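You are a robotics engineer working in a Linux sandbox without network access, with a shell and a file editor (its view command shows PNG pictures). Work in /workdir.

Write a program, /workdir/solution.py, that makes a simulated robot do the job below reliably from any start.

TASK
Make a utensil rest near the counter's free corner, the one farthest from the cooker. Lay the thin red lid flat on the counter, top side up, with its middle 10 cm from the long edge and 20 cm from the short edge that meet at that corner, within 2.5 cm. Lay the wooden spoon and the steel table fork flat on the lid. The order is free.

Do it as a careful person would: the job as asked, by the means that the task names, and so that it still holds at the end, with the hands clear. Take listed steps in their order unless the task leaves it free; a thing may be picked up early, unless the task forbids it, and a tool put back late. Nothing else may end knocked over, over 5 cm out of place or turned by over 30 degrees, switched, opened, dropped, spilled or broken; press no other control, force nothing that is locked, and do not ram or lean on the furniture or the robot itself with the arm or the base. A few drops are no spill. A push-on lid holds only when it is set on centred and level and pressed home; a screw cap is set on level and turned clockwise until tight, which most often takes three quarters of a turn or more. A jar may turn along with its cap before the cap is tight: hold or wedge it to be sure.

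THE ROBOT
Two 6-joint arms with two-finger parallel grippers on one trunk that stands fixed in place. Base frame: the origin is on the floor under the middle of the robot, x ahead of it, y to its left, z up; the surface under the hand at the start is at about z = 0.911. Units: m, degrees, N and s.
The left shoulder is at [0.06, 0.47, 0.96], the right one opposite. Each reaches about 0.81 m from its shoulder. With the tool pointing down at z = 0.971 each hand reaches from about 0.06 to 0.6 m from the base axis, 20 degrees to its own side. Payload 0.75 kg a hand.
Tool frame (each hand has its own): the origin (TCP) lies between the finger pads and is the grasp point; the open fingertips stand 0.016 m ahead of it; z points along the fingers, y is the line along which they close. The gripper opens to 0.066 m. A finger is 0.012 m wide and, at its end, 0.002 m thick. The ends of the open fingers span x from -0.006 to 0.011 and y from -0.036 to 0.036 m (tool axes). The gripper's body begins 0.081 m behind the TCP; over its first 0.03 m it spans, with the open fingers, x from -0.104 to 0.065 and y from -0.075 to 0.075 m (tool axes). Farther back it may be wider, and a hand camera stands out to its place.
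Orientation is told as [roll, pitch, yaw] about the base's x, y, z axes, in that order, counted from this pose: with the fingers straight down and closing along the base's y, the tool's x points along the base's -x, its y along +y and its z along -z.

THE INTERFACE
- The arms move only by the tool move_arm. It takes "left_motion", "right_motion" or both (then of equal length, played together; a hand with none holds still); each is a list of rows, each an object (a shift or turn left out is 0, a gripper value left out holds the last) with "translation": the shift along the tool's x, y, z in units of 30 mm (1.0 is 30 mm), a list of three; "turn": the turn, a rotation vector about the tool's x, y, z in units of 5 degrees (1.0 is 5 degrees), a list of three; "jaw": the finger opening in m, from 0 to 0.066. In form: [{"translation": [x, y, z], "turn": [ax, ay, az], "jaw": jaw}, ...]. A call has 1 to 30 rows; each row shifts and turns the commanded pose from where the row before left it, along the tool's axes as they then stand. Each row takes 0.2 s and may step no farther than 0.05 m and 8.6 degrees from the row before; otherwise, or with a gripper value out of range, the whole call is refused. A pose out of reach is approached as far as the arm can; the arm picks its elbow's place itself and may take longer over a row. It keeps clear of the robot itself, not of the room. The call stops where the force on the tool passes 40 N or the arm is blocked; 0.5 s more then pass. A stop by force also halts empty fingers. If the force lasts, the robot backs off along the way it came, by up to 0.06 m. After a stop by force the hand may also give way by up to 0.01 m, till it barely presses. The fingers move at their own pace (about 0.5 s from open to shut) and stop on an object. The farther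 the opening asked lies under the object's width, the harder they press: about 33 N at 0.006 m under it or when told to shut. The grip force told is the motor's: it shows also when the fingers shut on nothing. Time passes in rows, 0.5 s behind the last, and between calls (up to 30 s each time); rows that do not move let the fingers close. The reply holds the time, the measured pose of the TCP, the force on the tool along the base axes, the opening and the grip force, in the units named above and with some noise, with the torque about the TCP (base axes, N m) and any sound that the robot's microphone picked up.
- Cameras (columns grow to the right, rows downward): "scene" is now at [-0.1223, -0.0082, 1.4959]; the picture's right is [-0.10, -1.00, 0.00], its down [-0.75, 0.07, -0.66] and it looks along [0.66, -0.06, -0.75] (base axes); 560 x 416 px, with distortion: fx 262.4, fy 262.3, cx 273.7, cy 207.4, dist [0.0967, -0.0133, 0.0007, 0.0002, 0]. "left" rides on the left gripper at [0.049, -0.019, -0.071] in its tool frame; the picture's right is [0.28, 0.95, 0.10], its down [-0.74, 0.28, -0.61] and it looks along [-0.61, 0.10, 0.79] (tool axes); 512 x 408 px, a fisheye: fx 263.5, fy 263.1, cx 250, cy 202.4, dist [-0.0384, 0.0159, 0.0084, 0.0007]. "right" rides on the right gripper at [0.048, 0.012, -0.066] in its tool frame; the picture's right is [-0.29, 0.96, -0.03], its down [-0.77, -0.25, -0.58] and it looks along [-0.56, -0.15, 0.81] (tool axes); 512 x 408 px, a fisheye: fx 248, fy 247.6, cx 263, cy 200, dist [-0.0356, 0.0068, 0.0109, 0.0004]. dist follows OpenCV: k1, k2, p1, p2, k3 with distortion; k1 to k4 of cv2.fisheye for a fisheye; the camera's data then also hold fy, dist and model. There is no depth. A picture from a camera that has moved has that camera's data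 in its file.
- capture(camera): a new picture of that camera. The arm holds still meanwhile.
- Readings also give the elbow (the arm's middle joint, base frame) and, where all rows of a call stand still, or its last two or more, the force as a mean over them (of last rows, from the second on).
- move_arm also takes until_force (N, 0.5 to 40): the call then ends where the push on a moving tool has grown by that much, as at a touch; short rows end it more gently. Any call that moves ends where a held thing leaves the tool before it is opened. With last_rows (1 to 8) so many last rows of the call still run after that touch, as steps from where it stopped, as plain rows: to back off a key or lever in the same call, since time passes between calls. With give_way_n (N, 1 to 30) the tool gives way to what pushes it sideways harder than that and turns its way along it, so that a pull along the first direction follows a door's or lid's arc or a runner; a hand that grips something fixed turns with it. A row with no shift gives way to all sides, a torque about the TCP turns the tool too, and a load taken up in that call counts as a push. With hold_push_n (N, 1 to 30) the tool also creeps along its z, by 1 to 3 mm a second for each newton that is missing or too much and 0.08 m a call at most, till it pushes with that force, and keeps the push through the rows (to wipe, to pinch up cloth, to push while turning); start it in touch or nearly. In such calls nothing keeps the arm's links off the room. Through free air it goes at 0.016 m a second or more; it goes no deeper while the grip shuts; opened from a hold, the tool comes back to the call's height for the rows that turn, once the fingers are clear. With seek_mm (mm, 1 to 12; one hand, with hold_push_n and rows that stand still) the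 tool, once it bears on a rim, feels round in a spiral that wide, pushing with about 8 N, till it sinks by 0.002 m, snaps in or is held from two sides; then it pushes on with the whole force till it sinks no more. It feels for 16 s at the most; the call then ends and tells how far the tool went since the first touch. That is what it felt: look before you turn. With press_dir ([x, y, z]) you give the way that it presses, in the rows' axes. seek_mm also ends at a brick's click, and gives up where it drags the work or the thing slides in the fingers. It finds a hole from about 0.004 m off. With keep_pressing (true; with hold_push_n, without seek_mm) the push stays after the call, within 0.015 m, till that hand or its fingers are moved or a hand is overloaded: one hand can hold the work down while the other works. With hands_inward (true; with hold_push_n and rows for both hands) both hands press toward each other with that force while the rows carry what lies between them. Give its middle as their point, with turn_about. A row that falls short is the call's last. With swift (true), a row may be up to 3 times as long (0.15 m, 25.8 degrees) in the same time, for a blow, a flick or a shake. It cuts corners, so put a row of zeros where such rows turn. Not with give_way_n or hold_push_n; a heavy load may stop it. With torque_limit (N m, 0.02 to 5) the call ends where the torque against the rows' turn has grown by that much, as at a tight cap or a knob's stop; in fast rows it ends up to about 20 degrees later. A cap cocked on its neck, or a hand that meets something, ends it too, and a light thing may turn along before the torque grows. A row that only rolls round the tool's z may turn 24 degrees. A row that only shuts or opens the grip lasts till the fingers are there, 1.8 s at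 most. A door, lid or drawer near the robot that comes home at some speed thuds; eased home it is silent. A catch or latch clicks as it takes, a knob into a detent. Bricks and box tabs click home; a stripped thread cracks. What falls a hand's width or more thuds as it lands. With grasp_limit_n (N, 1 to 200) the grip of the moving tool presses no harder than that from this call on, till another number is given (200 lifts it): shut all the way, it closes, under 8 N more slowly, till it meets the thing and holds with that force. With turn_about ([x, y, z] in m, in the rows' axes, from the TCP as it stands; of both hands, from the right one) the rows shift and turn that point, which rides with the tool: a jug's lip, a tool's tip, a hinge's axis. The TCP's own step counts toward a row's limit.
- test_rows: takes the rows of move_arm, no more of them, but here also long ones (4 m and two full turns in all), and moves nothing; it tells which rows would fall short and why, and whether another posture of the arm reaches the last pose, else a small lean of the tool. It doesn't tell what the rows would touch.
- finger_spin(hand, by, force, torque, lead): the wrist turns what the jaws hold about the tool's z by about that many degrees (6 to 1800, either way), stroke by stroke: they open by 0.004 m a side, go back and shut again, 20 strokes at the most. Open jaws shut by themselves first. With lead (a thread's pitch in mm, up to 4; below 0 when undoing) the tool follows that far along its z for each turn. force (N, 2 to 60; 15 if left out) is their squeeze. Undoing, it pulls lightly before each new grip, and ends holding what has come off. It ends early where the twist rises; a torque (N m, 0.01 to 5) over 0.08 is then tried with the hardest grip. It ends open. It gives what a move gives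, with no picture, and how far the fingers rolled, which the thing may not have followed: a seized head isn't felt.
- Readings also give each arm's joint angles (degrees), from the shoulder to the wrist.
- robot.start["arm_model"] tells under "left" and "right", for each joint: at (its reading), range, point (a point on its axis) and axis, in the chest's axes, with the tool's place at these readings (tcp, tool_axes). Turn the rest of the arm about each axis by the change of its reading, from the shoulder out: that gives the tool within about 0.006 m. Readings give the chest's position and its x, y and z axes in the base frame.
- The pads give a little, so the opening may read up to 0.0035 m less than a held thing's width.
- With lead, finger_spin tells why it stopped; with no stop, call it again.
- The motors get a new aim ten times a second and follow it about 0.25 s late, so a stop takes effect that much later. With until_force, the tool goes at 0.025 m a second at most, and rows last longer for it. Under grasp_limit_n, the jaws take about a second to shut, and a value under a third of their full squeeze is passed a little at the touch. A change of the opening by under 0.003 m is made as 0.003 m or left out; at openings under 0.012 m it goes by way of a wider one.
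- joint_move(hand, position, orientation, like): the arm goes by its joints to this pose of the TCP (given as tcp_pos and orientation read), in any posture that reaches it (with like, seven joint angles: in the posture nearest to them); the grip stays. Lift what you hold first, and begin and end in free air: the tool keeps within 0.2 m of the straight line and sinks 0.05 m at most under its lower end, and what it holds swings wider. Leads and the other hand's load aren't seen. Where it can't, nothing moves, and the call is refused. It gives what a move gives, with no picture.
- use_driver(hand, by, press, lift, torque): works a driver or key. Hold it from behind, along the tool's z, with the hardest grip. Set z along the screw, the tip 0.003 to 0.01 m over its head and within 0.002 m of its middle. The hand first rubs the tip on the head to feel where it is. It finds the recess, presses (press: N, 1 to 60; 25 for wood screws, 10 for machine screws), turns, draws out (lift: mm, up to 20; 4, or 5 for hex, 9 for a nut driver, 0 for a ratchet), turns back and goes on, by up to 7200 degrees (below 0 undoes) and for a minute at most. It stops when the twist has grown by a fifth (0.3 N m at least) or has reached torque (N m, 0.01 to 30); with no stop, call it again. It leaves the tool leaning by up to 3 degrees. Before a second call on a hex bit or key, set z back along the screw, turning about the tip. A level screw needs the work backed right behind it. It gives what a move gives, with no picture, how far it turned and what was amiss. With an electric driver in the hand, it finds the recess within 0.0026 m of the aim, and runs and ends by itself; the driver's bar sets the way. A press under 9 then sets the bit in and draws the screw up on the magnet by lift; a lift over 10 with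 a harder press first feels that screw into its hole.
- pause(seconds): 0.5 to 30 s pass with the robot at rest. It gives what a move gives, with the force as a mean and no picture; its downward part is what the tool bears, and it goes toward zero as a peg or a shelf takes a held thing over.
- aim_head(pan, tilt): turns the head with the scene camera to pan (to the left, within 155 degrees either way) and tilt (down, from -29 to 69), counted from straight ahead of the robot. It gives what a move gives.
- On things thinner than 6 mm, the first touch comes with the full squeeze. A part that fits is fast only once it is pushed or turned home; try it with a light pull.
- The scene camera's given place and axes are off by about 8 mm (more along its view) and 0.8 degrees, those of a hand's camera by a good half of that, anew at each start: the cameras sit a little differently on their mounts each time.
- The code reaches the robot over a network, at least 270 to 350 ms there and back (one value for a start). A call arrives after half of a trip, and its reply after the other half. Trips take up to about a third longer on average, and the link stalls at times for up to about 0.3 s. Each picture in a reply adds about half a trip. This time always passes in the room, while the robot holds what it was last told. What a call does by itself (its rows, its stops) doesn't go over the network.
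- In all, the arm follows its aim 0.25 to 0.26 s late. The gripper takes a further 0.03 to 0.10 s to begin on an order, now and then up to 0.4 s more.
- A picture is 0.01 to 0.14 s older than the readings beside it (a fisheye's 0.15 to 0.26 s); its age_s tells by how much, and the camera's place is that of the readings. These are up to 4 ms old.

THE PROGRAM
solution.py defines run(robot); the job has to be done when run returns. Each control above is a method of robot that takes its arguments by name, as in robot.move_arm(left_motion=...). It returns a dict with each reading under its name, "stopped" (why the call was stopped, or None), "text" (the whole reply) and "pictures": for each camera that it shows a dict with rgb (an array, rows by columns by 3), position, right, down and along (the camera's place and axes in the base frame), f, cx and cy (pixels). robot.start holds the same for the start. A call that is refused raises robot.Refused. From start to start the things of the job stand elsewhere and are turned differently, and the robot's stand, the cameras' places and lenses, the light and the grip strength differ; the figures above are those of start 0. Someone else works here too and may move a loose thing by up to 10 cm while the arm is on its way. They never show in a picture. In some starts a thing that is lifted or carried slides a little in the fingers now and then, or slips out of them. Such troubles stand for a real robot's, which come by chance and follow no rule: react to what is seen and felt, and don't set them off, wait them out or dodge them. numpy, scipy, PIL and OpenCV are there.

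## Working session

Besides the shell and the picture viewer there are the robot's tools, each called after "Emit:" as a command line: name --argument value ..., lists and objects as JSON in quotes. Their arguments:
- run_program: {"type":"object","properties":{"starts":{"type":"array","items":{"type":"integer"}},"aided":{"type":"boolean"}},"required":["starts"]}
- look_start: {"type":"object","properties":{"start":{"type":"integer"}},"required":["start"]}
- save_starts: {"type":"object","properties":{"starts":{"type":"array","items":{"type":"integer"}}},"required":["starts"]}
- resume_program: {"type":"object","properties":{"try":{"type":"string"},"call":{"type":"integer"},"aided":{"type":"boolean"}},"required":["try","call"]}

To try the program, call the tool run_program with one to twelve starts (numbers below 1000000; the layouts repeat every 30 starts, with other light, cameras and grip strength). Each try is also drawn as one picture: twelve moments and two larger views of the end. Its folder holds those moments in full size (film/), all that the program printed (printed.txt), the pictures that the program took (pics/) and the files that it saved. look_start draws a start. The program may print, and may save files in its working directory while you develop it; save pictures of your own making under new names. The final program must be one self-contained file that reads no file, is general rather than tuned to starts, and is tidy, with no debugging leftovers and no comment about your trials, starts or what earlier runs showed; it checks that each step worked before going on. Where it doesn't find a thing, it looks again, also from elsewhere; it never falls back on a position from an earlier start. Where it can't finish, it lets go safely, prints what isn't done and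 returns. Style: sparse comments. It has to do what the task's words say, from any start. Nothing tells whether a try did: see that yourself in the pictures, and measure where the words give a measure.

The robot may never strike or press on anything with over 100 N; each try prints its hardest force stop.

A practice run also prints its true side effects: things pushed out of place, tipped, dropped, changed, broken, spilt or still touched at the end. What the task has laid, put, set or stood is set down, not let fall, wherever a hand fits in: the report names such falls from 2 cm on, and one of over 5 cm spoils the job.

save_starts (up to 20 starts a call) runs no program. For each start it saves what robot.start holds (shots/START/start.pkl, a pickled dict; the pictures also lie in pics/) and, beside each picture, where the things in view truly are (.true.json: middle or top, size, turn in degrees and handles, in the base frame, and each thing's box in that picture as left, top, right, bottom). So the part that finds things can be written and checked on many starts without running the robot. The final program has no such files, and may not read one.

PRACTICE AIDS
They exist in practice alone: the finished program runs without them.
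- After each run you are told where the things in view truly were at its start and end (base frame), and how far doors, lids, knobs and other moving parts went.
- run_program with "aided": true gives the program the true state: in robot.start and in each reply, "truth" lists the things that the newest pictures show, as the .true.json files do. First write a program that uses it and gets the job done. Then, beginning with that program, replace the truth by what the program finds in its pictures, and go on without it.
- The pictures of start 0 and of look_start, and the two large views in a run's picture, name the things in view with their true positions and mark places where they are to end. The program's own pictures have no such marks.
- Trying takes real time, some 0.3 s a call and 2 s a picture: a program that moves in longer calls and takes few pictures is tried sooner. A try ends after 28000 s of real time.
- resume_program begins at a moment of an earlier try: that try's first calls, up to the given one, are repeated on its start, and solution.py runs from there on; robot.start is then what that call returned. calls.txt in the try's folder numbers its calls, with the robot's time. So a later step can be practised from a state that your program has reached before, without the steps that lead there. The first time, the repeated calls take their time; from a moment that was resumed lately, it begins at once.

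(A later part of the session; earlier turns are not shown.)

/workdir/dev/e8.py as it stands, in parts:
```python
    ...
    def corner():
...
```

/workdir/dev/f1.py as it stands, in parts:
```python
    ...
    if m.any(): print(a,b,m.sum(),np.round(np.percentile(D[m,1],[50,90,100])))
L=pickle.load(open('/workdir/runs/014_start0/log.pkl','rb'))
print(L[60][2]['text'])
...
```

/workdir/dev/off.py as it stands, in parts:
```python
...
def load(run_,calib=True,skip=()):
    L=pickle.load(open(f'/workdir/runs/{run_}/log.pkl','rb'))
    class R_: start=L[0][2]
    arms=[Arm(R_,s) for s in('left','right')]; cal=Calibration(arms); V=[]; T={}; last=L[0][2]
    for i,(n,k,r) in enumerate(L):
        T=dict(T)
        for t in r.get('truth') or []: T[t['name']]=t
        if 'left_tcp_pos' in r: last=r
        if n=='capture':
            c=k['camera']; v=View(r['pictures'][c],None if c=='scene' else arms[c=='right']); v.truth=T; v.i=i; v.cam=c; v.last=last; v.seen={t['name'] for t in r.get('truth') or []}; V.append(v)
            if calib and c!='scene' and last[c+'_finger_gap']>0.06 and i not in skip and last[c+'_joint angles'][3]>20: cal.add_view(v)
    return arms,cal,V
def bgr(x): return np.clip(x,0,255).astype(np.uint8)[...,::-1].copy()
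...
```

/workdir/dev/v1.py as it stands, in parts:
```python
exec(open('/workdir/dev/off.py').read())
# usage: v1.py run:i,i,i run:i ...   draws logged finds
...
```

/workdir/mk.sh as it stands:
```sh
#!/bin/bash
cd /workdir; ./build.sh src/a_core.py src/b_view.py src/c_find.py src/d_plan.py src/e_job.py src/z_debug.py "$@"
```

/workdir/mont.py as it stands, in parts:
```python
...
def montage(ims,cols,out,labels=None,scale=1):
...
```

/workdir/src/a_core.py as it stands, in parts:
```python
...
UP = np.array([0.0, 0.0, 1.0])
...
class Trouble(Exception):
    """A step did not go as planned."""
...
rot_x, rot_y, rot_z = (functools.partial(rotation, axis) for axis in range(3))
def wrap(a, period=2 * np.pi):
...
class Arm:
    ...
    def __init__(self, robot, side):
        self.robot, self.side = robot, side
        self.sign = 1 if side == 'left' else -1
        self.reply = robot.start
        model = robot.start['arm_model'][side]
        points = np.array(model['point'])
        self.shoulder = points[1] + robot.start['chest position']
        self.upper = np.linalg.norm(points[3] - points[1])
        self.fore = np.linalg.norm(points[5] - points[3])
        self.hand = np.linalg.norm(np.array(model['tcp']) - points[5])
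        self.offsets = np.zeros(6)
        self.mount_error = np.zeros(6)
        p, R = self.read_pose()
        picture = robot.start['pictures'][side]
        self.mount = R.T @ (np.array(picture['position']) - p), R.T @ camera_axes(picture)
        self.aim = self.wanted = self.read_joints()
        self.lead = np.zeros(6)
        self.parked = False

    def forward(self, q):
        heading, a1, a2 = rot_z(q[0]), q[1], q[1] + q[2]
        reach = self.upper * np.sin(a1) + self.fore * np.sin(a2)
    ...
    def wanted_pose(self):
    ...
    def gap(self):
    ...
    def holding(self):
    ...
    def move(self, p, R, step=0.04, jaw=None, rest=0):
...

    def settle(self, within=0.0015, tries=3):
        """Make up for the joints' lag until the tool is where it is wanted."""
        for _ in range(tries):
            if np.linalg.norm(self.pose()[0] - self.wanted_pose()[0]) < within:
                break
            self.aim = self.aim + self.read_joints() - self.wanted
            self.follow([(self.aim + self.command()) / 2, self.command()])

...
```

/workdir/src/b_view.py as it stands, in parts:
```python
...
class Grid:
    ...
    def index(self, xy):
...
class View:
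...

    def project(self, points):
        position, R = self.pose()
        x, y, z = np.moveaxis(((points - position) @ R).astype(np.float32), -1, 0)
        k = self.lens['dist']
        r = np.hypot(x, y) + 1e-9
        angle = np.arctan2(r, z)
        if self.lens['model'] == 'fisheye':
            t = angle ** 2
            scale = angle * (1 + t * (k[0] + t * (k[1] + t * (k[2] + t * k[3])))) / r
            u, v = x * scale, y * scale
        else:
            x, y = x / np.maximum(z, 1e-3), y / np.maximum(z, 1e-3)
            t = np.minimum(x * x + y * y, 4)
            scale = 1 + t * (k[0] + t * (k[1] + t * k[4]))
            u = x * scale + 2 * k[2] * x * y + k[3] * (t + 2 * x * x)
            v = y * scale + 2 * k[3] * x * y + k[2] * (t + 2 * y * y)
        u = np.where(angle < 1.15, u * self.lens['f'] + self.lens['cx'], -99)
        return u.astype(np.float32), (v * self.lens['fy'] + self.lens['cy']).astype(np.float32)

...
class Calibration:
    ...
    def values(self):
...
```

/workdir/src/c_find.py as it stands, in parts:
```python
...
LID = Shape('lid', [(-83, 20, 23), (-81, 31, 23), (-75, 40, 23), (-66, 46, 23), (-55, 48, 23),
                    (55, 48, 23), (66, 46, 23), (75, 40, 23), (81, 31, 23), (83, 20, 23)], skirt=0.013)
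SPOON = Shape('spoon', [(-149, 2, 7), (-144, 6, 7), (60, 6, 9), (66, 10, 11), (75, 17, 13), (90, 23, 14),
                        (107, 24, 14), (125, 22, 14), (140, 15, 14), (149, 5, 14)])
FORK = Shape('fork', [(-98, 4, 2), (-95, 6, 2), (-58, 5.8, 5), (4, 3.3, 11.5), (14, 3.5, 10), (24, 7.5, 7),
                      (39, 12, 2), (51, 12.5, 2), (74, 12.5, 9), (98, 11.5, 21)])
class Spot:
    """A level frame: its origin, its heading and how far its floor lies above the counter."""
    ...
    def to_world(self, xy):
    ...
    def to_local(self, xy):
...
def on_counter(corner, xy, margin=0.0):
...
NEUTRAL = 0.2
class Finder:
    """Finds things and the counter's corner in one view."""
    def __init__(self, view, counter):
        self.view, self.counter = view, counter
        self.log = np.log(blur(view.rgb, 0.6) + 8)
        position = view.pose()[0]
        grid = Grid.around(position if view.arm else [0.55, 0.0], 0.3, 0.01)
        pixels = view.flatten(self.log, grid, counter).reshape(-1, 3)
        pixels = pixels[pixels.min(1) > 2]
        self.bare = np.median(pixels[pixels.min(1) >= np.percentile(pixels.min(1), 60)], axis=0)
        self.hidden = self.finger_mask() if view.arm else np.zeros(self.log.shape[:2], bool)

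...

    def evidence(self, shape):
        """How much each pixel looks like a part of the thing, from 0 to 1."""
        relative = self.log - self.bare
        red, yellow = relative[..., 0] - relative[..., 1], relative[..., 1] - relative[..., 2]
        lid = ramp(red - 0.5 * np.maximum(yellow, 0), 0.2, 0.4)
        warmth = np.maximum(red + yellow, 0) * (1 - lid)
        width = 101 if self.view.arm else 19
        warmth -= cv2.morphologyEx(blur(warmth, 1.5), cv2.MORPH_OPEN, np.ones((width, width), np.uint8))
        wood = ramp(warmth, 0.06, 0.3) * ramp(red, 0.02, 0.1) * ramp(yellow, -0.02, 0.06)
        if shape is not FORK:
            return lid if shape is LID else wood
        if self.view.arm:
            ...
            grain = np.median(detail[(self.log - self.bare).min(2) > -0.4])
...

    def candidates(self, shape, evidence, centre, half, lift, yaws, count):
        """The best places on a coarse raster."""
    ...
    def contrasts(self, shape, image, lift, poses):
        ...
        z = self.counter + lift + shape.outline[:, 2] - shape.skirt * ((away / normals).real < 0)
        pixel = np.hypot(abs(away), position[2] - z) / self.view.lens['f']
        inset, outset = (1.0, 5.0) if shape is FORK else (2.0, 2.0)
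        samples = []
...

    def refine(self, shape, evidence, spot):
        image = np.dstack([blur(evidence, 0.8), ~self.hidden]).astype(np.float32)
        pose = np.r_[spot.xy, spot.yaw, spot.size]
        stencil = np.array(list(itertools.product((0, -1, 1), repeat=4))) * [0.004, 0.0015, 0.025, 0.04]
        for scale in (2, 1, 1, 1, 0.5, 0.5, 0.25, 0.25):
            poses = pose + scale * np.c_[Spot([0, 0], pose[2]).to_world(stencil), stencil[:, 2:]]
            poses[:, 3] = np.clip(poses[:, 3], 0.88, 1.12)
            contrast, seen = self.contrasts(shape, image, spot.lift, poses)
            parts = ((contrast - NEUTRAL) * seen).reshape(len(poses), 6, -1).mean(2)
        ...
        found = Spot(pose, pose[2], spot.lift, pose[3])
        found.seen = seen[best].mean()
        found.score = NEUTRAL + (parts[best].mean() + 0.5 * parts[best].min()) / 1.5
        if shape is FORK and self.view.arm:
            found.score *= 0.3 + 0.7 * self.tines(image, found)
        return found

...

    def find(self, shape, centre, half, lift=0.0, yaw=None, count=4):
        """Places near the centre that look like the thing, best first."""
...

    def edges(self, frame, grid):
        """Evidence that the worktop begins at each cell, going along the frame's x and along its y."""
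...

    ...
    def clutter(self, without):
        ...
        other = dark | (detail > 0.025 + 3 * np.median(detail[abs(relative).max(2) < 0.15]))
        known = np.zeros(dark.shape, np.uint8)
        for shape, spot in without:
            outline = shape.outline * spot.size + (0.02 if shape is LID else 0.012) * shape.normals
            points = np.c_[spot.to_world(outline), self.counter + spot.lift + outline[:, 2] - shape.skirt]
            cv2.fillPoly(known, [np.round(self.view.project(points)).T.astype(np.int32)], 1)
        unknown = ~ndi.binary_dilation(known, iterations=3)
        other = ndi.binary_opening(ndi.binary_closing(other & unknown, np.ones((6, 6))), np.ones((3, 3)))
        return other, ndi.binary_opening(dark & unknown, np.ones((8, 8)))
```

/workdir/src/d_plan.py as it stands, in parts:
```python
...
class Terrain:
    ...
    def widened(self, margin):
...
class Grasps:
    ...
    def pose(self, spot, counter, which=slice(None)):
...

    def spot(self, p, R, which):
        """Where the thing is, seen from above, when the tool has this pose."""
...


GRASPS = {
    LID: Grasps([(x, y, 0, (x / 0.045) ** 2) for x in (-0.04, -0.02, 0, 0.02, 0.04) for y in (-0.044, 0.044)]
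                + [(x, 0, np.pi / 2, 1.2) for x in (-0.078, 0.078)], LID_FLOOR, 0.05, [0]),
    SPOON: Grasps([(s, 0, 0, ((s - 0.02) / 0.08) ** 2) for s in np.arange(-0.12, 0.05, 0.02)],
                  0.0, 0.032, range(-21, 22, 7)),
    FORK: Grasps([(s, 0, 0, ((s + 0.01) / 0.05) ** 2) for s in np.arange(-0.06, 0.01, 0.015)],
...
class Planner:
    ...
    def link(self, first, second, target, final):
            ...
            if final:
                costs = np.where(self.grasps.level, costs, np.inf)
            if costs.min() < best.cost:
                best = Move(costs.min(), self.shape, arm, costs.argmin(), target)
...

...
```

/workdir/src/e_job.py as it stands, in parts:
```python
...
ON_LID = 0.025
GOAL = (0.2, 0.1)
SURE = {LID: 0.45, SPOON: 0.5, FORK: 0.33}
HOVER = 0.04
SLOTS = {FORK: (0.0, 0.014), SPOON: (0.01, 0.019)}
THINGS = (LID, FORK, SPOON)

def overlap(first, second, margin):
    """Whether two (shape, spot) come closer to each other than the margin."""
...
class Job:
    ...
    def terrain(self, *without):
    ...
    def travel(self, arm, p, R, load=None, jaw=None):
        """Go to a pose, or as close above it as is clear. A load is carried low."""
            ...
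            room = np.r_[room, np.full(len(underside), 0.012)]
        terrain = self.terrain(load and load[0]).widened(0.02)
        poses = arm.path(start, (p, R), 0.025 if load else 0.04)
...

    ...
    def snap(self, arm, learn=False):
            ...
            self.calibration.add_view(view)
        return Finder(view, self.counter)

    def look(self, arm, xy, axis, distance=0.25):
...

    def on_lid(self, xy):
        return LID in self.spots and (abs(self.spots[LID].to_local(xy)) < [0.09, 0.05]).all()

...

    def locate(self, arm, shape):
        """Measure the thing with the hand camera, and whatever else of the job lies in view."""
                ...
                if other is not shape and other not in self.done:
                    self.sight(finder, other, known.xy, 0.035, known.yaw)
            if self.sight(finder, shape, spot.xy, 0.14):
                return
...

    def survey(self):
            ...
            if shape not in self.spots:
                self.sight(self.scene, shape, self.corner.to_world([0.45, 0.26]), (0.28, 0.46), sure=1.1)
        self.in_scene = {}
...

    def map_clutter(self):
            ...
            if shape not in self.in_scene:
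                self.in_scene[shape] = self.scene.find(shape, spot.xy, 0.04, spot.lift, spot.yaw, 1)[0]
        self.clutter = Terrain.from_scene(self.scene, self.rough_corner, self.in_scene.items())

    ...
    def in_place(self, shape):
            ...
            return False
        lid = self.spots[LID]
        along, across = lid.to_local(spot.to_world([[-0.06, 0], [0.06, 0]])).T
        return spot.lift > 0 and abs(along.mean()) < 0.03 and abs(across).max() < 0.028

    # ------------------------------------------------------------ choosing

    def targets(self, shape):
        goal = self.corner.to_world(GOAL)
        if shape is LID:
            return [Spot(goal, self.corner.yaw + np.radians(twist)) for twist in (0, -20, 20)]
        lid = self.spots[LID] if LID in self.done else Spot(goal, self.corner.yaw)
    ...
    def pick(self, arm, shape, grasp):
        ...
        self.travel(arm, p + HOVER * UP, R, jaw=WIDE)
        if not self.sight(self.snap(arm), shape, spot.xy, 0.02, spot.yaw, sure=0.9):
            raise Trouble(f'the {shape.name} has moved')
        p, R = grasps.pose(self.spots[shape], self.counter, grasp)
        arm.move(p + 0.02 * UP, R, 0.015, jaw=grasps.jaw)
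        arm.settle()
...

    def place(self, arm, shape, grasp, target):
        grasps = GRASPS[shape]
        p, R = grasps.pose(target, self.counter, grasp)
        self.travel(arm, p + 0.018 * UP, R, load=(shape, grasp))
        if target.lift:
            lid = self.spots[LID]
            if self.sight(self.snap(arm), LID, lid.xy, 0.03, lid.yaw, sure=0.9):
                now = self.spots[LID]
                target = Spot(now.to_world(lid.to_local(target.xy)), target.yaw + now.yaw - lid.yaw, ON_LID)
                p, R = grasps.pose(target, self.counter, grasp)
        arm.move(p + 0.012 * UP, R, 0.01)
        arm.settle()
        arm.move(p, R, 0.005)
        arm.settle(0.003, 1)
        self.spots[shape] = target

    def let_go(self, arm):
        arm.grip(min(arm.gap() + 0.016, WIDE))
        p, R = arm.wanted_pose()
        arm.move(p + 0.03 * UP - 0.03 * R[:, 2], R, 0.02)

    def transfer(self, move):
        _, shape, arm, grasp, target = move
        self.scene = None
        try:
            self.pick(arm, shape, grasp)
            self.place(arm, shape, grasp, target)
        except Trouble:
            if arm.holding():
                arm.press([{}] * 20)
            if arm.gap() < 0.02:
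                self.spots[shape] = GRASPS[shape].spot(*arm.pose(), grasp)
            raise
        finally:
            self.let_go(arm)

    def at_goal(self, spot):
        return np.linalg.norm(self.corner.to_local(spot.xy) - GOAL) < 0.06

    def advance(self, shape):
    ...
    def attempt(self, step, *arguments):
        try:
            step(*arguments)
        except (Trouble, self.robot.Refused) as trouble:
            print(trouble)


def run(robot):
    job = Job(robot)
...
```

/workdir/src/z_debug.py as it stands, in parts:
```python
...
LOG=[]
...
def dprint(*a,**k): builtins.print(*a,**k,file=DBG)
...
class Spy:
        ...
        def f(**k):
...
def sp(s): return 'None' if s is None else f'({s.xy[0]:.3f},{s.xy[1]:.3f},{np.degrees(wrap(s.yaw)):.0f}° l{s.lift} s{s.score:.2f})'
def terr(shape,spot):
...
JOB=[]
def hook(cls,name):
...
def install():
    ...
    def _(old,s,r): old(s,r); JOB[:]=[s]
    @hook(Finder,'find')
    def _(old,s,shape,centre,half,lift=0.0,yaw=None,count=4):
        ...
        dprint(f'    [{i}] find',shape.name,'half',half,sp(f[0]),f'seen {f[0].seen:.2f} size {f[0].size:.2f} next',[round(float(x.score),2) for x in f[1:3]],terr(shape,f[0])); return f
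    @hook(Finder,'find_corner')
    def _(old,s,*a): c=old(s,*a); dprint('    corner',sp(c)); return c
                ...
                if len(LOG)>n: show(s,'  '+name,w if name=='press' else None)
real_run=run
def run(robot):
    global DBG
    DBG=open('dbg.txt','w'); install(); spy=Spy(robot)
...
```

View /workdir/v/a.png

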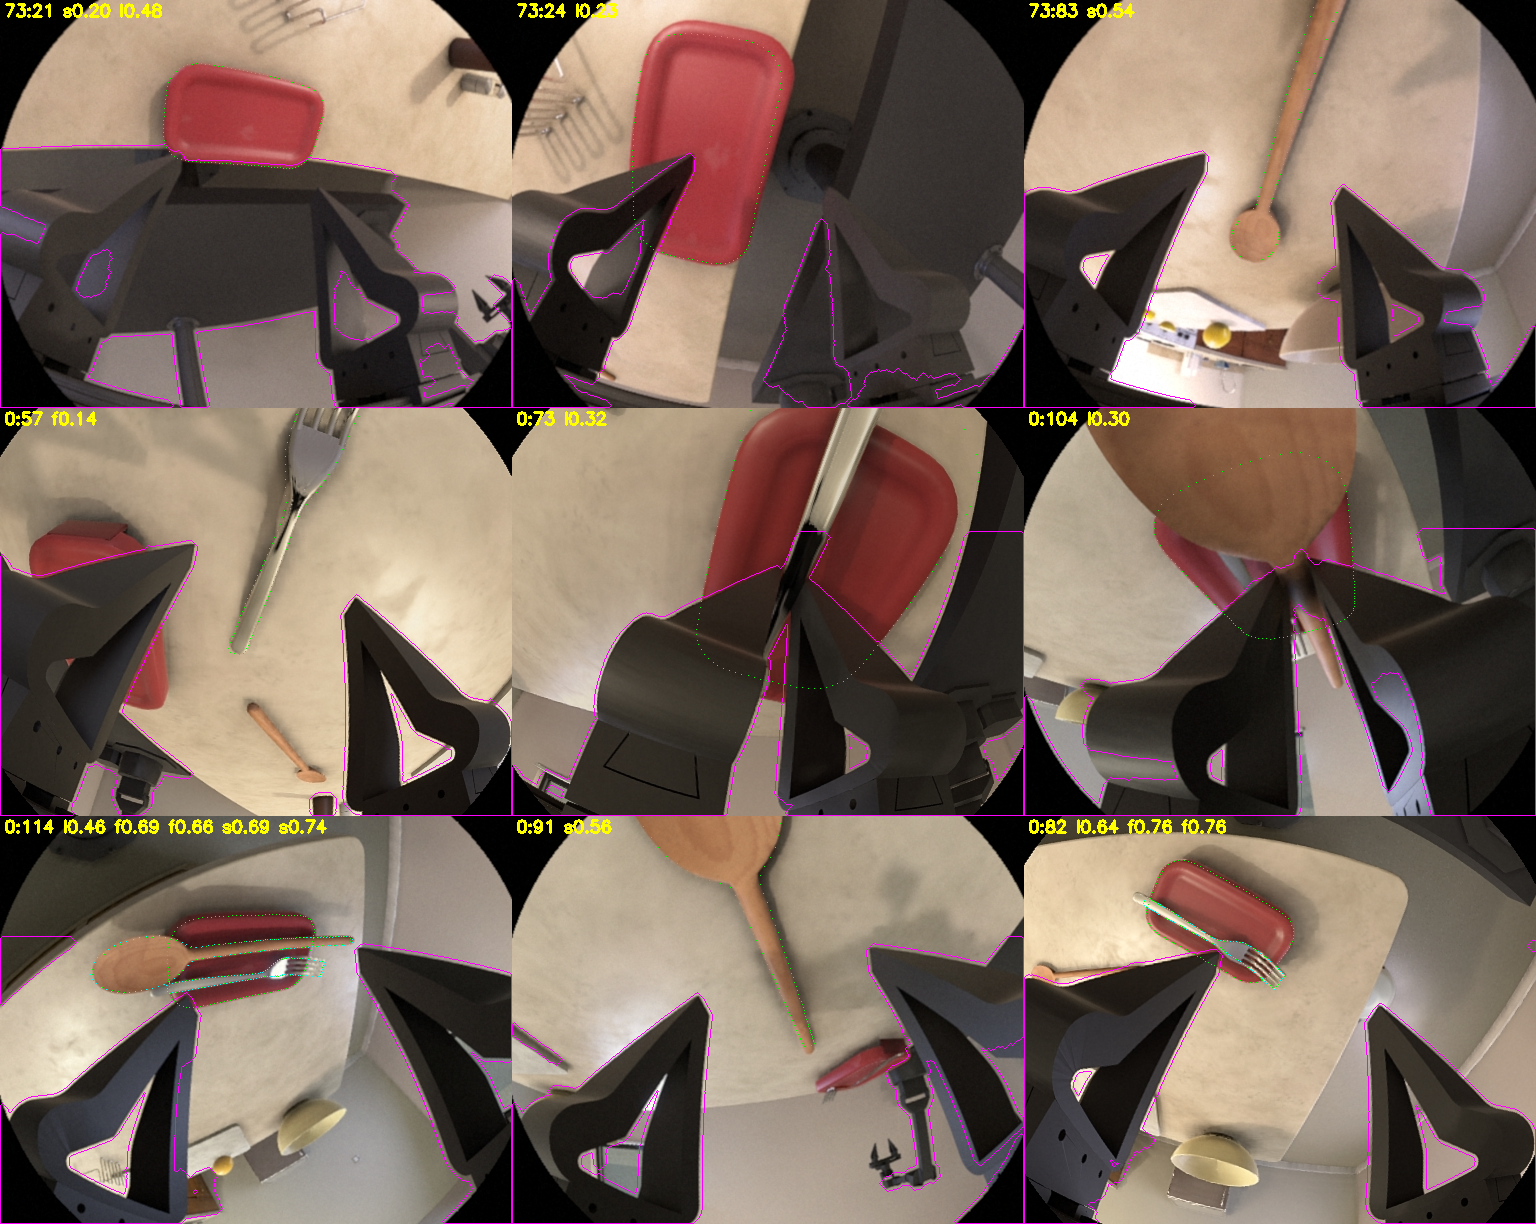

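```bash
cd /workdir && grep -n "find\|TROUBLE\|done" runs/014_start14/dbg.txt | cut -c1-150 | grep -v "seen 0.00" | head -40; cat > dev/v2.py <<'EOF'
exec(open('/workdir/dev/off.py').read())
ims=[]
for run_ in('014_start73','014_start0','014_start14'):
    arms,cal,V=load(run_,False)
    for a in arms:
        W=[v for v in V if v.arm is a and v.last[a.side+'_finger_gap']>0.06]
        if not W: continue
        F=[Finder(v,0.911) for v in W]
        print(run_,a.side,[(v.i,np.round(f.bare[1],2).item(),np.round(f.bare[0]-f.bare[1],2).item()) for v,f in zip(W,F)][:14].__repr__().replace('0000','')[:0],' '.join(f'{v.i}:{f.bare[1]:.2f}/{f.bare[0]-f.bare[1]:.2f}' for v,f in zip(W,F)))
        ims.append(bgr(np.repeat(np.mean([f.hidden for f in F[:3]],0)[...,None],3,2)*255))
montage(ims,3,'/workdir/v/a.png',scale=0.7)
EOF
python3 dev/v2.py
```

```text
8:    [6] find lid half (0.28, 0.46) (0.376,0.066,90° l0.0 s0.84) seen 1.00 size 1.03 next [0.07, 0.06] err [ 7. -2.] 1° tilt 0 z [0.921, 0.938]
9:    [6] find spoon half (0.28, 0.46) (0.505,0.123,95° l0.0 s0.59) seen 1.00 size 0.99 next [0.18, 0.18] err [-10.   8.] 2° tilt 0 z [0.911, 0.927]
10:    [6] find spoon half (0.28, 0.46) (0.478,0.118,95° l0.025 s0.59) seen 1.00 size 0.95 next [0.18, 0.16] err [-14.  36.] 2° tilt 0 z [0.911, 0.927
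11:    [6] find lid half 0.04 (0.376,0.066,90° l0.0 s0.84) seen 1.00 size 1.03 next [] err [ 7. -2.] 1° tilt 0 z [0.921, 0.938]
12:    [6] find spoon half 0.04 (0.505,0.123,95° l0.0 s0.59) seen 1.00 size 0.99 next [] err [-10.   8.] 2° tilt 0 z [0.911, 0.927]
15:    [6] find fork half (0.28, 0.46) (0.304,0.540,-97° l0.0 s0.65) seen 1.00 size 0.88 next [0.58, 0.53] err [-361.  174.] -94° tilt 0 z [0.911, 0.9
23:    [15] find fork half 0.16 (0.656,0.345,-3° l0.0 s0.59) seen 1.00 size 0.92 next [0.15, 0.13] err [ 1. -2.] 0° tilt 0 z [0.911, 0.933]
24:    [6] find fork half 0.04 (0.640,0.331,-4° l0.0 s0.53) seen 1.00 size 0.88 next [] err [-14. -16.] -1° tilt 0 z [0.911, 0.933]
30:  done [] lid at [0.6154 0.1001]
34:    [19] find spoon half 0.035 (0.514,0.121,93° l0.0 s0.35) seen 0.63 size 1.11 next [0.08] err [-13.  -0.] 0° tilt 0 z [0.911, 0.927]
35:    [19] find fork half 0.035 (0.629,0.363,-1° l0.0 s0.06) seen 0.03 size 0.88 next [0.06, 0.06] err [-27.  15.] 2° tilt 0 z [0.911, 0.933]
36:    [19] find lid half 0.14 (0.381,0.071,89° l0.0 s0.84) seen 0.93 size 1.03 next [0.2, 0.13] err [2. 3.] 0° tilt 0 z [0.921, 0.938]
40:    [21] find lid half 0.02 (0.380,0.070,89° l0.0 s0.56) seen 0.69 size 1.03 next [] err [3. 2.] -0° tilt 0 z [0.921, 0.938]
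61:    [42] find lid half 0.12 (0.421,0.474,61° l0.0 s0.80) seen 0.90 size 1.03 next [0.2, 0.12] err [-0. -4.] -1° tilt 0 z [0.921, 0.938]
62:  done ['lid'] lid at [0.2051 0.1051]
67:    [44] find spoon half 0.035 (0.517,0.129,93° l0.0 s0.31) seen 0.36 size 1.06 next [] err [-5. -4.] 0° tilt 0 z [0.911, 0.927]
68:    [44] find fork half 0.14 (0.656,0.344,-3° l0.0 s0.64) seen 1.00 size 0.91 next [0.12, 0.12] err [ 1. -3.] -0° tilt 0 z [0.911, 0.933]
72:    [46] find fork half 0.02 (0.658,0.344,-3° l0.0 s0.70) seen 0.99 size 0.91 next [] err [ 3. -3.] -0° tilt 0 z [0.911, 0.933]
83:    [55] find lid half 0.03 (0.419,0.476,62° l0.0 s0.44) seen 0.57 size 1.04 next [] err [ 1. -2.] -0° tilt 0 z [0.921, 0.938]
94:    [65] find lid half 0.12 (0.421,0.474,61° l0.0 s0.71) seen 0.90 size 1.03 next [0.22, 0.2] err [ 0. -4.] -1° tilt 0 z [0.921, 0.938]
95:    [65] find fork half 0.12 (0.446,0.468,63° l0.0 s0.81) seen 0.96 size 0.91 next [0.1, 0.1] err [  6. -17.] 1° tilt 2 z [0.933, 0.961]
96:    [65] find fork half 0.12 (0.434,0.472,63° l0.025 s0.77) seen 0.96 size 0.88 next [0.13, 0.11] err [ 4. -5.] 1° tilt 2 z [0.933, 0.961]
97:  done ['lid', 'fork'] lid at [0.2063 0.1052] fork [  4. -13.] 2°
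102:    [67] find spoon half 0.14 (0.514,0.131,93° l0.0 s0.72) seen 1.00 size 1.01 next [0.35, 0.2] err [-3. -0.] 0° tilt 0 z [0.911, 0.927]
106:    [69] find spoon half 0.02 (0.515,0.130,93° l0.0 s0.50) seen 0.73 size 1.00 next [] err [-4. -1.] -0° tilt 0 z [0.911, 0.927]
117:    [79] find lid half 0.03 (0.419,0.474,61° l0.0 s0.43) seen 0.50 size 1.03 next [0.19] err [-1. -3.] -1° tilt 0 z [0.921, 0.938]
128:    [89] find lid half 0.12 (0.421,0.474,62° l0.0 s0.67) seen 0.91 size 1.02 next [0.2, 0.19] err [ 0. -4.] -0° tilt 0 z [0.921, 0.938]
129:    [89] find fork half 0.12 (0.447,0.468,63° l0.0 s0.81) seen 0.97 size 0.91 next [0.12, 0.11] err [  7. -17.] 1° tilt 2 z [0.933, 0.961]
130:    [89] find fork half 0.12 (0.434,0.472,63° l0.025 s0.78) seen 0.97 size 0.88 next [0.1, 0.1] err [ 5. -5.] 1° tilt 2 z [0.933, 0.961]
131:    [89] find spoon half 0.12 (0.417,0.488,62° l0.0 s0.86) seen 1.00 size 1.11 next [0.42, 0.28] err [ -1. -13.] -0° tilt 0 z [0.938, 0.954]
132:    [89] find spoon half 0.12 (0.409,0.493,62° l0.025 s0.86) seen 1.00 size 1.01 next [0.42, 0.17] err [-1. -4.] -0° tilt 0 z [0.938, 0.954]
133:  done ['lid', 'spoon', 'fork'] lid at [0.2054 0.1057] fork [  5. -13.] 1° spoon [11. 19.] 0°
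014_start73 left  9:5.26/0.14 11:5.30/0.13 13:5.32/0.12 15:5.29/0.14 17:5.25/0.13 19:5.29/0.14 21:5.20/0.15 24:4.60/0.58 29:5.21/0.15 32:4.56/0.56 37:5.12/0.15 40:4.65/0.56 57:5.19/0.15 59:5.29/0.13 61:5.27/0.14 79:5.12/0.15 81:5.21/0.14 83:5.28/0.13 106:5.14/0.14
014_start0 left  9:5.37/0.09 11:5.16/0.10 13:5.38/0.09 15:5.22/0.11 53:5.22/0.11 55:5.26/0.11 57:5.27/0.11 62:5.21/0.11 64:5.18/0.10 82:5.26/0.11
014_start0 right  20:5.37/0.07 22:5.28/0.07 24:5.30/0.07 26:5.16/0.07 28:5.32/0.07 30:5.18/0.07 48:5.19/0.06 87:5.21/0.06 89:5.26/0.07 91:5.23/0.07 114:5.25/0.06
014_start14 left  9:5.43/-0.06 11:5.30/-0.00 13:5.32/0.03 15:5.24/0.03 17:5.01/0.03 19:5.21/0.06 21:5.25/0.05 42:4.93/0.03 44:5.28/0.02 46:5.39/-0.01 65:4.94/0.03 67:5.27/0.04 69:5.32/0.06 89:5.03/0.03
```

View /workdir/v/a.png

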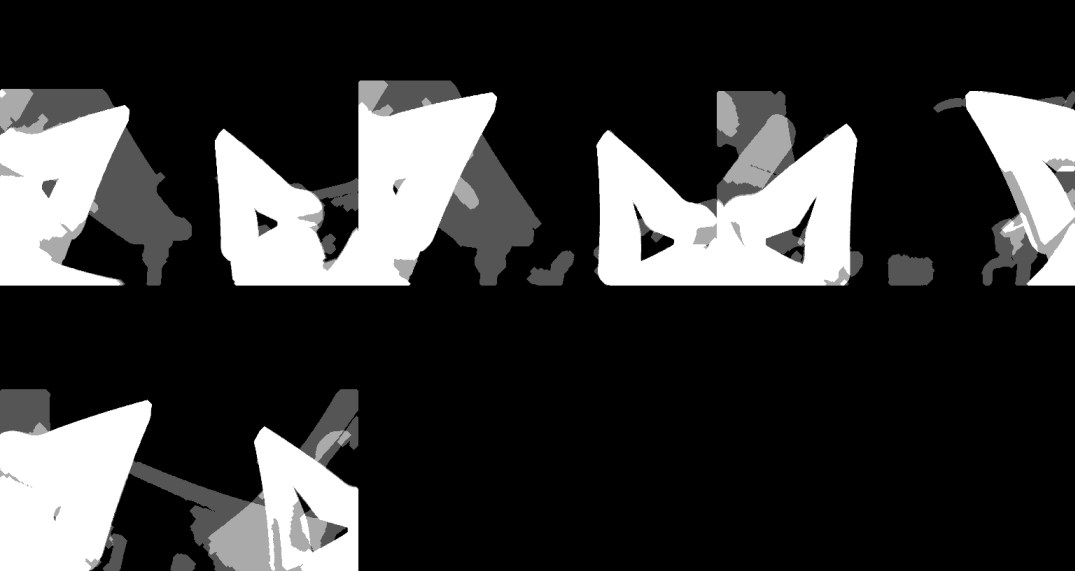

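```bash
cd /workdir && cat > dev/ed.py <<'EOF'
def edit(path,*pairs):
    path='/workdir/src/'+path; s=open(path).read()
    for a,b in zip(pairs[::2],pairs[1::2]):
        assert s.count(a)==1,(s.count(a),a)
        s=s.replace(a,b)
    open(path,'w').write(s)
def swap(path,first,after,new):
    path='/workdir/src/'+path; s=open(path).read(); i=s.index(first); j=s.index(after,i+1) if after else len(s)
    open(path,'w').write(s[:i]+new+s[j:])
EOF
python3 - <<'EOF'
exec(open('/workdir/dev/ed.py').read())
edit('c_find.py',
'''        pixels = pixels[pixels.min(1) > 2]
        self.bare = np.median(pixels[pixels.min(1) >= np.percentile(pixels.min(1), 60)], axis=0)
''','''        paleness = pixels.min(1)
        usual, palest = np.percentile(paleness[paleness > 2], [60, 95])
        self.bare = np.median(pixels[paleness >= max(usual, palest - 0.3)], axis=0)
''',
'''    def evidence(self, shape):''','''    def silhouettes(self, things, margin):
        mask = np.zeros(self.hidden.shape, np.uint8)
        for shape, spot in things:
            outline = shape.outline * spot.size + (margin + shape.skirt / 2) * shape.normals
            points = np.c_[spot.to_world(outline), self.counter + spot.lift + outline[:, 2] - shape.skirt]
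            pixels = np.round(self.view.project(points, 2.0)).T
            cv2.fillPoly(mask, [pixels.astype(np.int32)], 1)
        return mask > 0

    def evidence(self, shape):''',
'''        pixel = np.hypot(abs(away), position[2] - z) / self.view.lens['f']
''','''        pixel = np.maximum(np.hypot(abs(away), position[2] - z) / self.view.lens['f'], 0.0009)
''',
'''    def refine(self, shape, evidence, spot):
''','''    def refine(self, shape, evidence, spot, size=None):
''',
'''        pose = np.r_[spot.xy, spot.yaw, spot.size]
''','''        pose = np.r_[spot.xy, spot.yaw, 1.0]
''',
'''            poses[:, 3] = np.clip(poses[:, 3], 0.88, 1.12)
''','''            poses[:, 3] = size or np.clip(poses[:, 3], 0.88, 1.12)
''',
'''        if shape is FORK and self.view.arm:
            found.score''','''        if shape is FORK and self.view.arm and not size:
            found.score''',
'''        known = np.zeros(dark.shape, np.uint8)
        for shape, spot in without:
            outline = shape.outline * spot.size + (0.02 if shape is LID else 0.012) * shape.normals
            points = np.c_[spot.to_world(outline), self.counter + spot.lift + outline[:, 2] - shape.skirt]
            cv2.fillPoly(known, [np.round(self.view.project(points)).T.astype(np.int32)], 1)
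        unknown = ~ndi.binary_dilation(known, iterations=3)
''','''        unknown = ~ndi.binary_dilation(self.silhouettes(without, 0.012), iterations=3)
''')
swap('c_find.py','    def find(self','    def edges(','''    def find(self, shape, centre, half, lift=0.0, count=4):
        """Places near the centre that look like the thing, best first."""
        evidence = self.evidence(shape)
        yaws = np.radians(np.arange(0, 180, 6) if shape is LID else np.arange(0, 360, 3))
        spots = self.candidates(shape, evidence, centre, half, lift, yaws, count)
        if shape is FORK:
            spots += [Spot(spot.xy, spot.yaw + np.pi, lift) for spot in spots]
        return sorted((self.refine(shape, evidence, spot) for spot in spots), key=lambda spot: -spot.score)

    def track(self, shape, known, half):
        """The best place for a thing that should lie about as known."""
        evidence = self.evidence(shape)
        yaws = known.yaw + np.radians(np.arange(-15, 16, 3))
        spots = [known] + self.candidates(shape, evidence, known.xy, half, known.lift, yaws, 1)
        return max((self.refine(shape, evidence, spot, known.size) for spot in spots),
                   key=lambda spot: spot.score - np.linalg.norm(spot.xy - known.xy))

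''')
edit('b_view.py','def project(self, points):','def project(self, points, widest=1.15):','np.where(angle < 1.15,','np.where(angle < widest,')
edit('c_find.py','        found.seen = seen[best].mean()\n','        found.seen, found.arm = seen[best].mean(), self.view.arm\n')

edit('a_core.py','''        self.parked = False

    def forward''','''        self.parked = False
        self.finger_masks = []

    def forward''',
'''    def settle(self, within=0.0015, tries=3):''','''    def settle(self, within=(0.002, 0.002, 0.005), tries=3):''',
'''np.linalg.norm(self.pose()[0] - self.wanted_pose()[0]) < within:''','''np.linalg.norm((self.pose()[0] - self.wanted_pose()[0]) / within) < 1:''')

edit('d_plan.py','''                costs = np.where(self.grasps.level, costs, np.inf)
''','''                costs = np.where(self.grasps.level, costs + abs(wrap(target.yaw - self.corner.yaw, np.pi)), np.inf)
''')

edit('e_job.py','SLOTS = {FORK: (0.0, 0.014), SPOON: (0.01, 0.019)}\n','''SLOTS = {FORK: (-0.008, 0.011), SPOON: (0.012, 0.021)}
RESTS = {FORK: ((-0.08, 0.032), (0.045, 0.018)), SPOON: ((-0.09, 0.033), (0.06, 0.033))}
''','{LID: 0.45,','{LID: 0.37,',
'terrain = self.terrain(load and load[0]).widened(0.02)','terrain = self.terrain(load and load[0]).widened(0.01 if load else 0.02)',
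'''        return Finder(view, self.counter)
''','''        finder = Finder(view, self.counter)
        if not arm.holding():
            arm.finger_masks.append(finder.hidden)
            finder.hidden = np.mean(arm.finger_masks, axis=0) > 0.7
        return finder
''',
'''                    self.sight(finder, other, known.xy, 0.035, known.yaw)
''','''                    now = finder.track(other, known, 0.035)
                    self.spots[other] = now if now.score > 0.5 else known
''',
'self.scene.find(shape, spot.xy, 0.04, spot.lift, spot.yaw, 1)[0]','self.scene.track(shape, spot, 0.04)',
', (0.28, 0.46), sure=1.1)',', (0.28, 0.46), 0.55)',
'for twist in (0, -20, 20)]','for twist in (-20, 0, 20, 160, 180, 200)]',
'''        if not self.sight(self.snap(arm), shape, spot.xy, 0.02, spot.yaw, sure=0.9):
            raise Trouble(f'the {shape.name} has moved')
        p, R = grasps.pose(self.spots[shape], self.counter, grasp)
''','''        spot = self.snap(arm).track(shape, spot, 0.02)
        if spot.score < 0.3:
            raise Trouble(f'the {shape.name} has moved')
        self.spots[shape] = spot
        p, R = grasps.pose(spot, self.counter, grasp)
''')
swap('e_job.py','    def on_lid(','    def locate(','''    def seen_on_lid(self, spot, view):
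        eye = view.pose()[0]
        xy = spot.xy + (eye[:2] - spot.xy) * (ON_LID - spot.lift) / (eye[2] - self.counter - spot.lift)
        return (abs(self.spots[LID].to_local(xy)) < [0.09, 0.05]).all()

    def sight(self, finder, shape, centre, half, sure=None):
        """Note where the thing lies if the view shows it near the centre."""
        found = finder.find(shape, centre, half)
        if shape is not LID and LID in self.spots and np.linalg.norm(self.spots[LID].xy - centre) < np.max(half) + 0.1:
            found = [spot for spot in found + finder.find(shape, centre, half, ON_LID)
                     if self.seen_on_lid(spot, finder.view) == bool(spot.lift)]
        found = [spot for spot in found if spot.score > (sure or SURE[shape]) and on_counter(self.corner, spot.xy, -0.02)]
        if found:
            self.spots[shape] = max(found, key=lambda spot: spot.score)
        return bool(found)

''')
swap('e_job.py','        lid = self.spots[LID]\n        along, across','    # ------------------------------------------------------------ choosing','''        lid = self.spots[LID]
        shift = -spot.to_local(lid.xy)[0] - SLOTS[shape][0]
        rests = all(abs(lid.to_local(spot.to_world([along, 0]))[1]) < most for along, most in RESTS[shape])
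        crossed = any(overlap((shape, spot), (other, self.spots[other]), -0.004) for other in self.done - {LID})
        return spot.lift > 0 and abs(shift) < 0.025 and rests and not crossed

''')
swap('e_job.py','    def place(self','    def let_go(','''    def place(self, arm, shape, grasp, target):
        p, R = GRASPS[shape].pose(target, self.counter, grasp)
        self.travel(arm, p + 0.016 * UP, R, load=(shape, grasp))
        if target.lift:
            p = p + self.lid_shift(arm, shape, grasp)
        arm.move(p + 0.012 * UP, R, 0.01)
        arm.settle()
        arm.move(p, R, 0.005)
        arm.settle(0.003, 1)
        self.spots[shape] = target

    def lid_shift(self, arm, shape, grasp):
        """How far to the side the lid lies of where it should, as seen past the thing in the fingers."""
        finder, lid = self.snap(arm), self.spots[LID]
        finder.hidden |= finder.silhouettes([(shape, GRASPS[shape].spot(*arm.pose(), self.counter, grasp))], 0.003)
        now = finder.track(LID, lid, 0.02)
        if now.score < NEUTRAL - 0.01:
            raise Trouble('the lid has moved')
        across = lid.to_local(now.xy)[1] if now.score > 0.3 else 0.0
        return rot_z(lid.yaw) @ [0, across, 0]

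''')
swap('e_job.py','    def transfer(self','    def at_goal(','''    def transfer(self, move):
        _, shape, arm, grasp, target = move
        self.scene = None
        try:
            self.pick(arm, shape, grasp)
            self.place(arm, shape, grasp, target)
        except Trouble:
            self.corner.arm = None
            if not (arm.holding() and self.attempt(self.place, arm, shape, grasp, self.spots[shape])):
                if arm.holding():
                    self.attempt(arm.press, [{}] * 20)
                if arm.gap() < 0.02:
                    self.spots[shape].xy = GRASPS[shape].spot(*arm.pose(), self.counter, grasp).xy
            raise
        finally:
            self.let_go(arm)

''')
edit('e_job.py','''            step(*arguments)
        except (Trouble, self.robot.Refused) as trouble:
            print(trouble)
''','''            step(*arguments)
        except (Trouble, self.robot.Refused) as trouble:
            print(trouble)
            return False
        return True
''')
swap('d_plan.py','    def spot(self','\n\nGRASPS','''    def spot(self, p, R, counter, which):
        """Where the thing is when the tool that holds it has this pose."""
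        heading = R @ self.turns[which].T
        origin = p - heading @ self.points[which]
        return Spot(origin, np.arctan2(heading[1, 0], heading[0, 0]), origin[2] - counter)
''')
swap('z_debug.py',"    @hook(Finder,'find')","    @hook(Finder,'find_corner')",'''    def note(s,kind,shape,f,half):
        i=max(n for n,l in enumerate(LOG) if l[0]=='capture' and any(p is s.view.lens for p in l[2]['pictures'].values()))
        if f[0].seen<0.1: return
        LOG[i][1].setdefault('finds',[]).append((shape.name,kind,half,f[0].lift,None,[(x.xy,x.yaw,x.size,x.score) for x in f[:3]],JOB[0].calibration.values()))
        dprint(f'    [{i}] {kind}',shape.name,'half',half,sp(f[0]),f'seen {f[0].seen:.2f} size {f[0].size:.2f} next',[round(float(x.score),2) for x in f[1:3]],terr(shape,f[0]))
    @hook(Finder,'find')
    def _(old,s,shape,centre,half,*a,**k): f=old(s,shape,centre,half,*a,**k); note(s,'find',shape,f,half); return f
    @hook(Finder,'track')
    def _(old,s,shape,known,half): f=old(s,shape,known,half); note(s,'track',shape,[f],half); return f
''')
# keep the run report short
edit('z_debug.py',"real_run=run\n","real_run=run\ndef print(*a): dprint('PRINT',*a); builtins.print(' '.join(map(str,a))[:70])\n")
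EOF
./mk.sh && python3 dev/t9.py
```

```text
1327 solution.pyTraceback (most recent call last):
  File "/workdir/dev/t9.py", line 14, in <module>
    try: m=job.next_move(shape,dict.fromkeys(THINGS,arms))
           ~~~~~~~~~~~~~^^^^^^^^^^^^^^^^^^^^^^^^^^^^^^^^^^
  File "/workdir/src/e_job.py", line 255, in next_move
    move = self.plan(shape, arms[shape])
  File "/workdir/src/e_job.py", line 250, in plan
    move = min(move, planner.indirect(arms, spot, self.arms, targets, taken), key=lambda move: move.cost)
                     ~~~~~~~~~~~~~~~~^^^^^^^^^^^^^^^^^^^^^^^^^^^^^^^^^^^^^^^
  File "/workdir/src/d_plan.py", line 163, in indirect
    cost += min(self.link(middle, end, None, True).cost for end in ends)
            ~~~^^^^^^^^^^^^^^^^^^^^^^^^^^^^^^^^^^^^^^^^^^^^^^^^^^^^^^^^^
  File "/workdir/src/d_plan.py", line 163, in <genexpr>
    cost += min(self.link(middle, end, None, True).cost for end in ends)
                ~~~~~~~~~^^^^^^^^^^^^^^^^^^^^^^^^^
  File "/workdir/src/d_plan.py", line 124, in link
    costs = np.where(self.grasps.level, costs + abs(wrap(target.yaw - self.corner.yaw, np.pi)), np.inf)
                                                         ^^^^^^^^^^
AttributeError: 'NoneType' object has no attribute 'yaw'
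```

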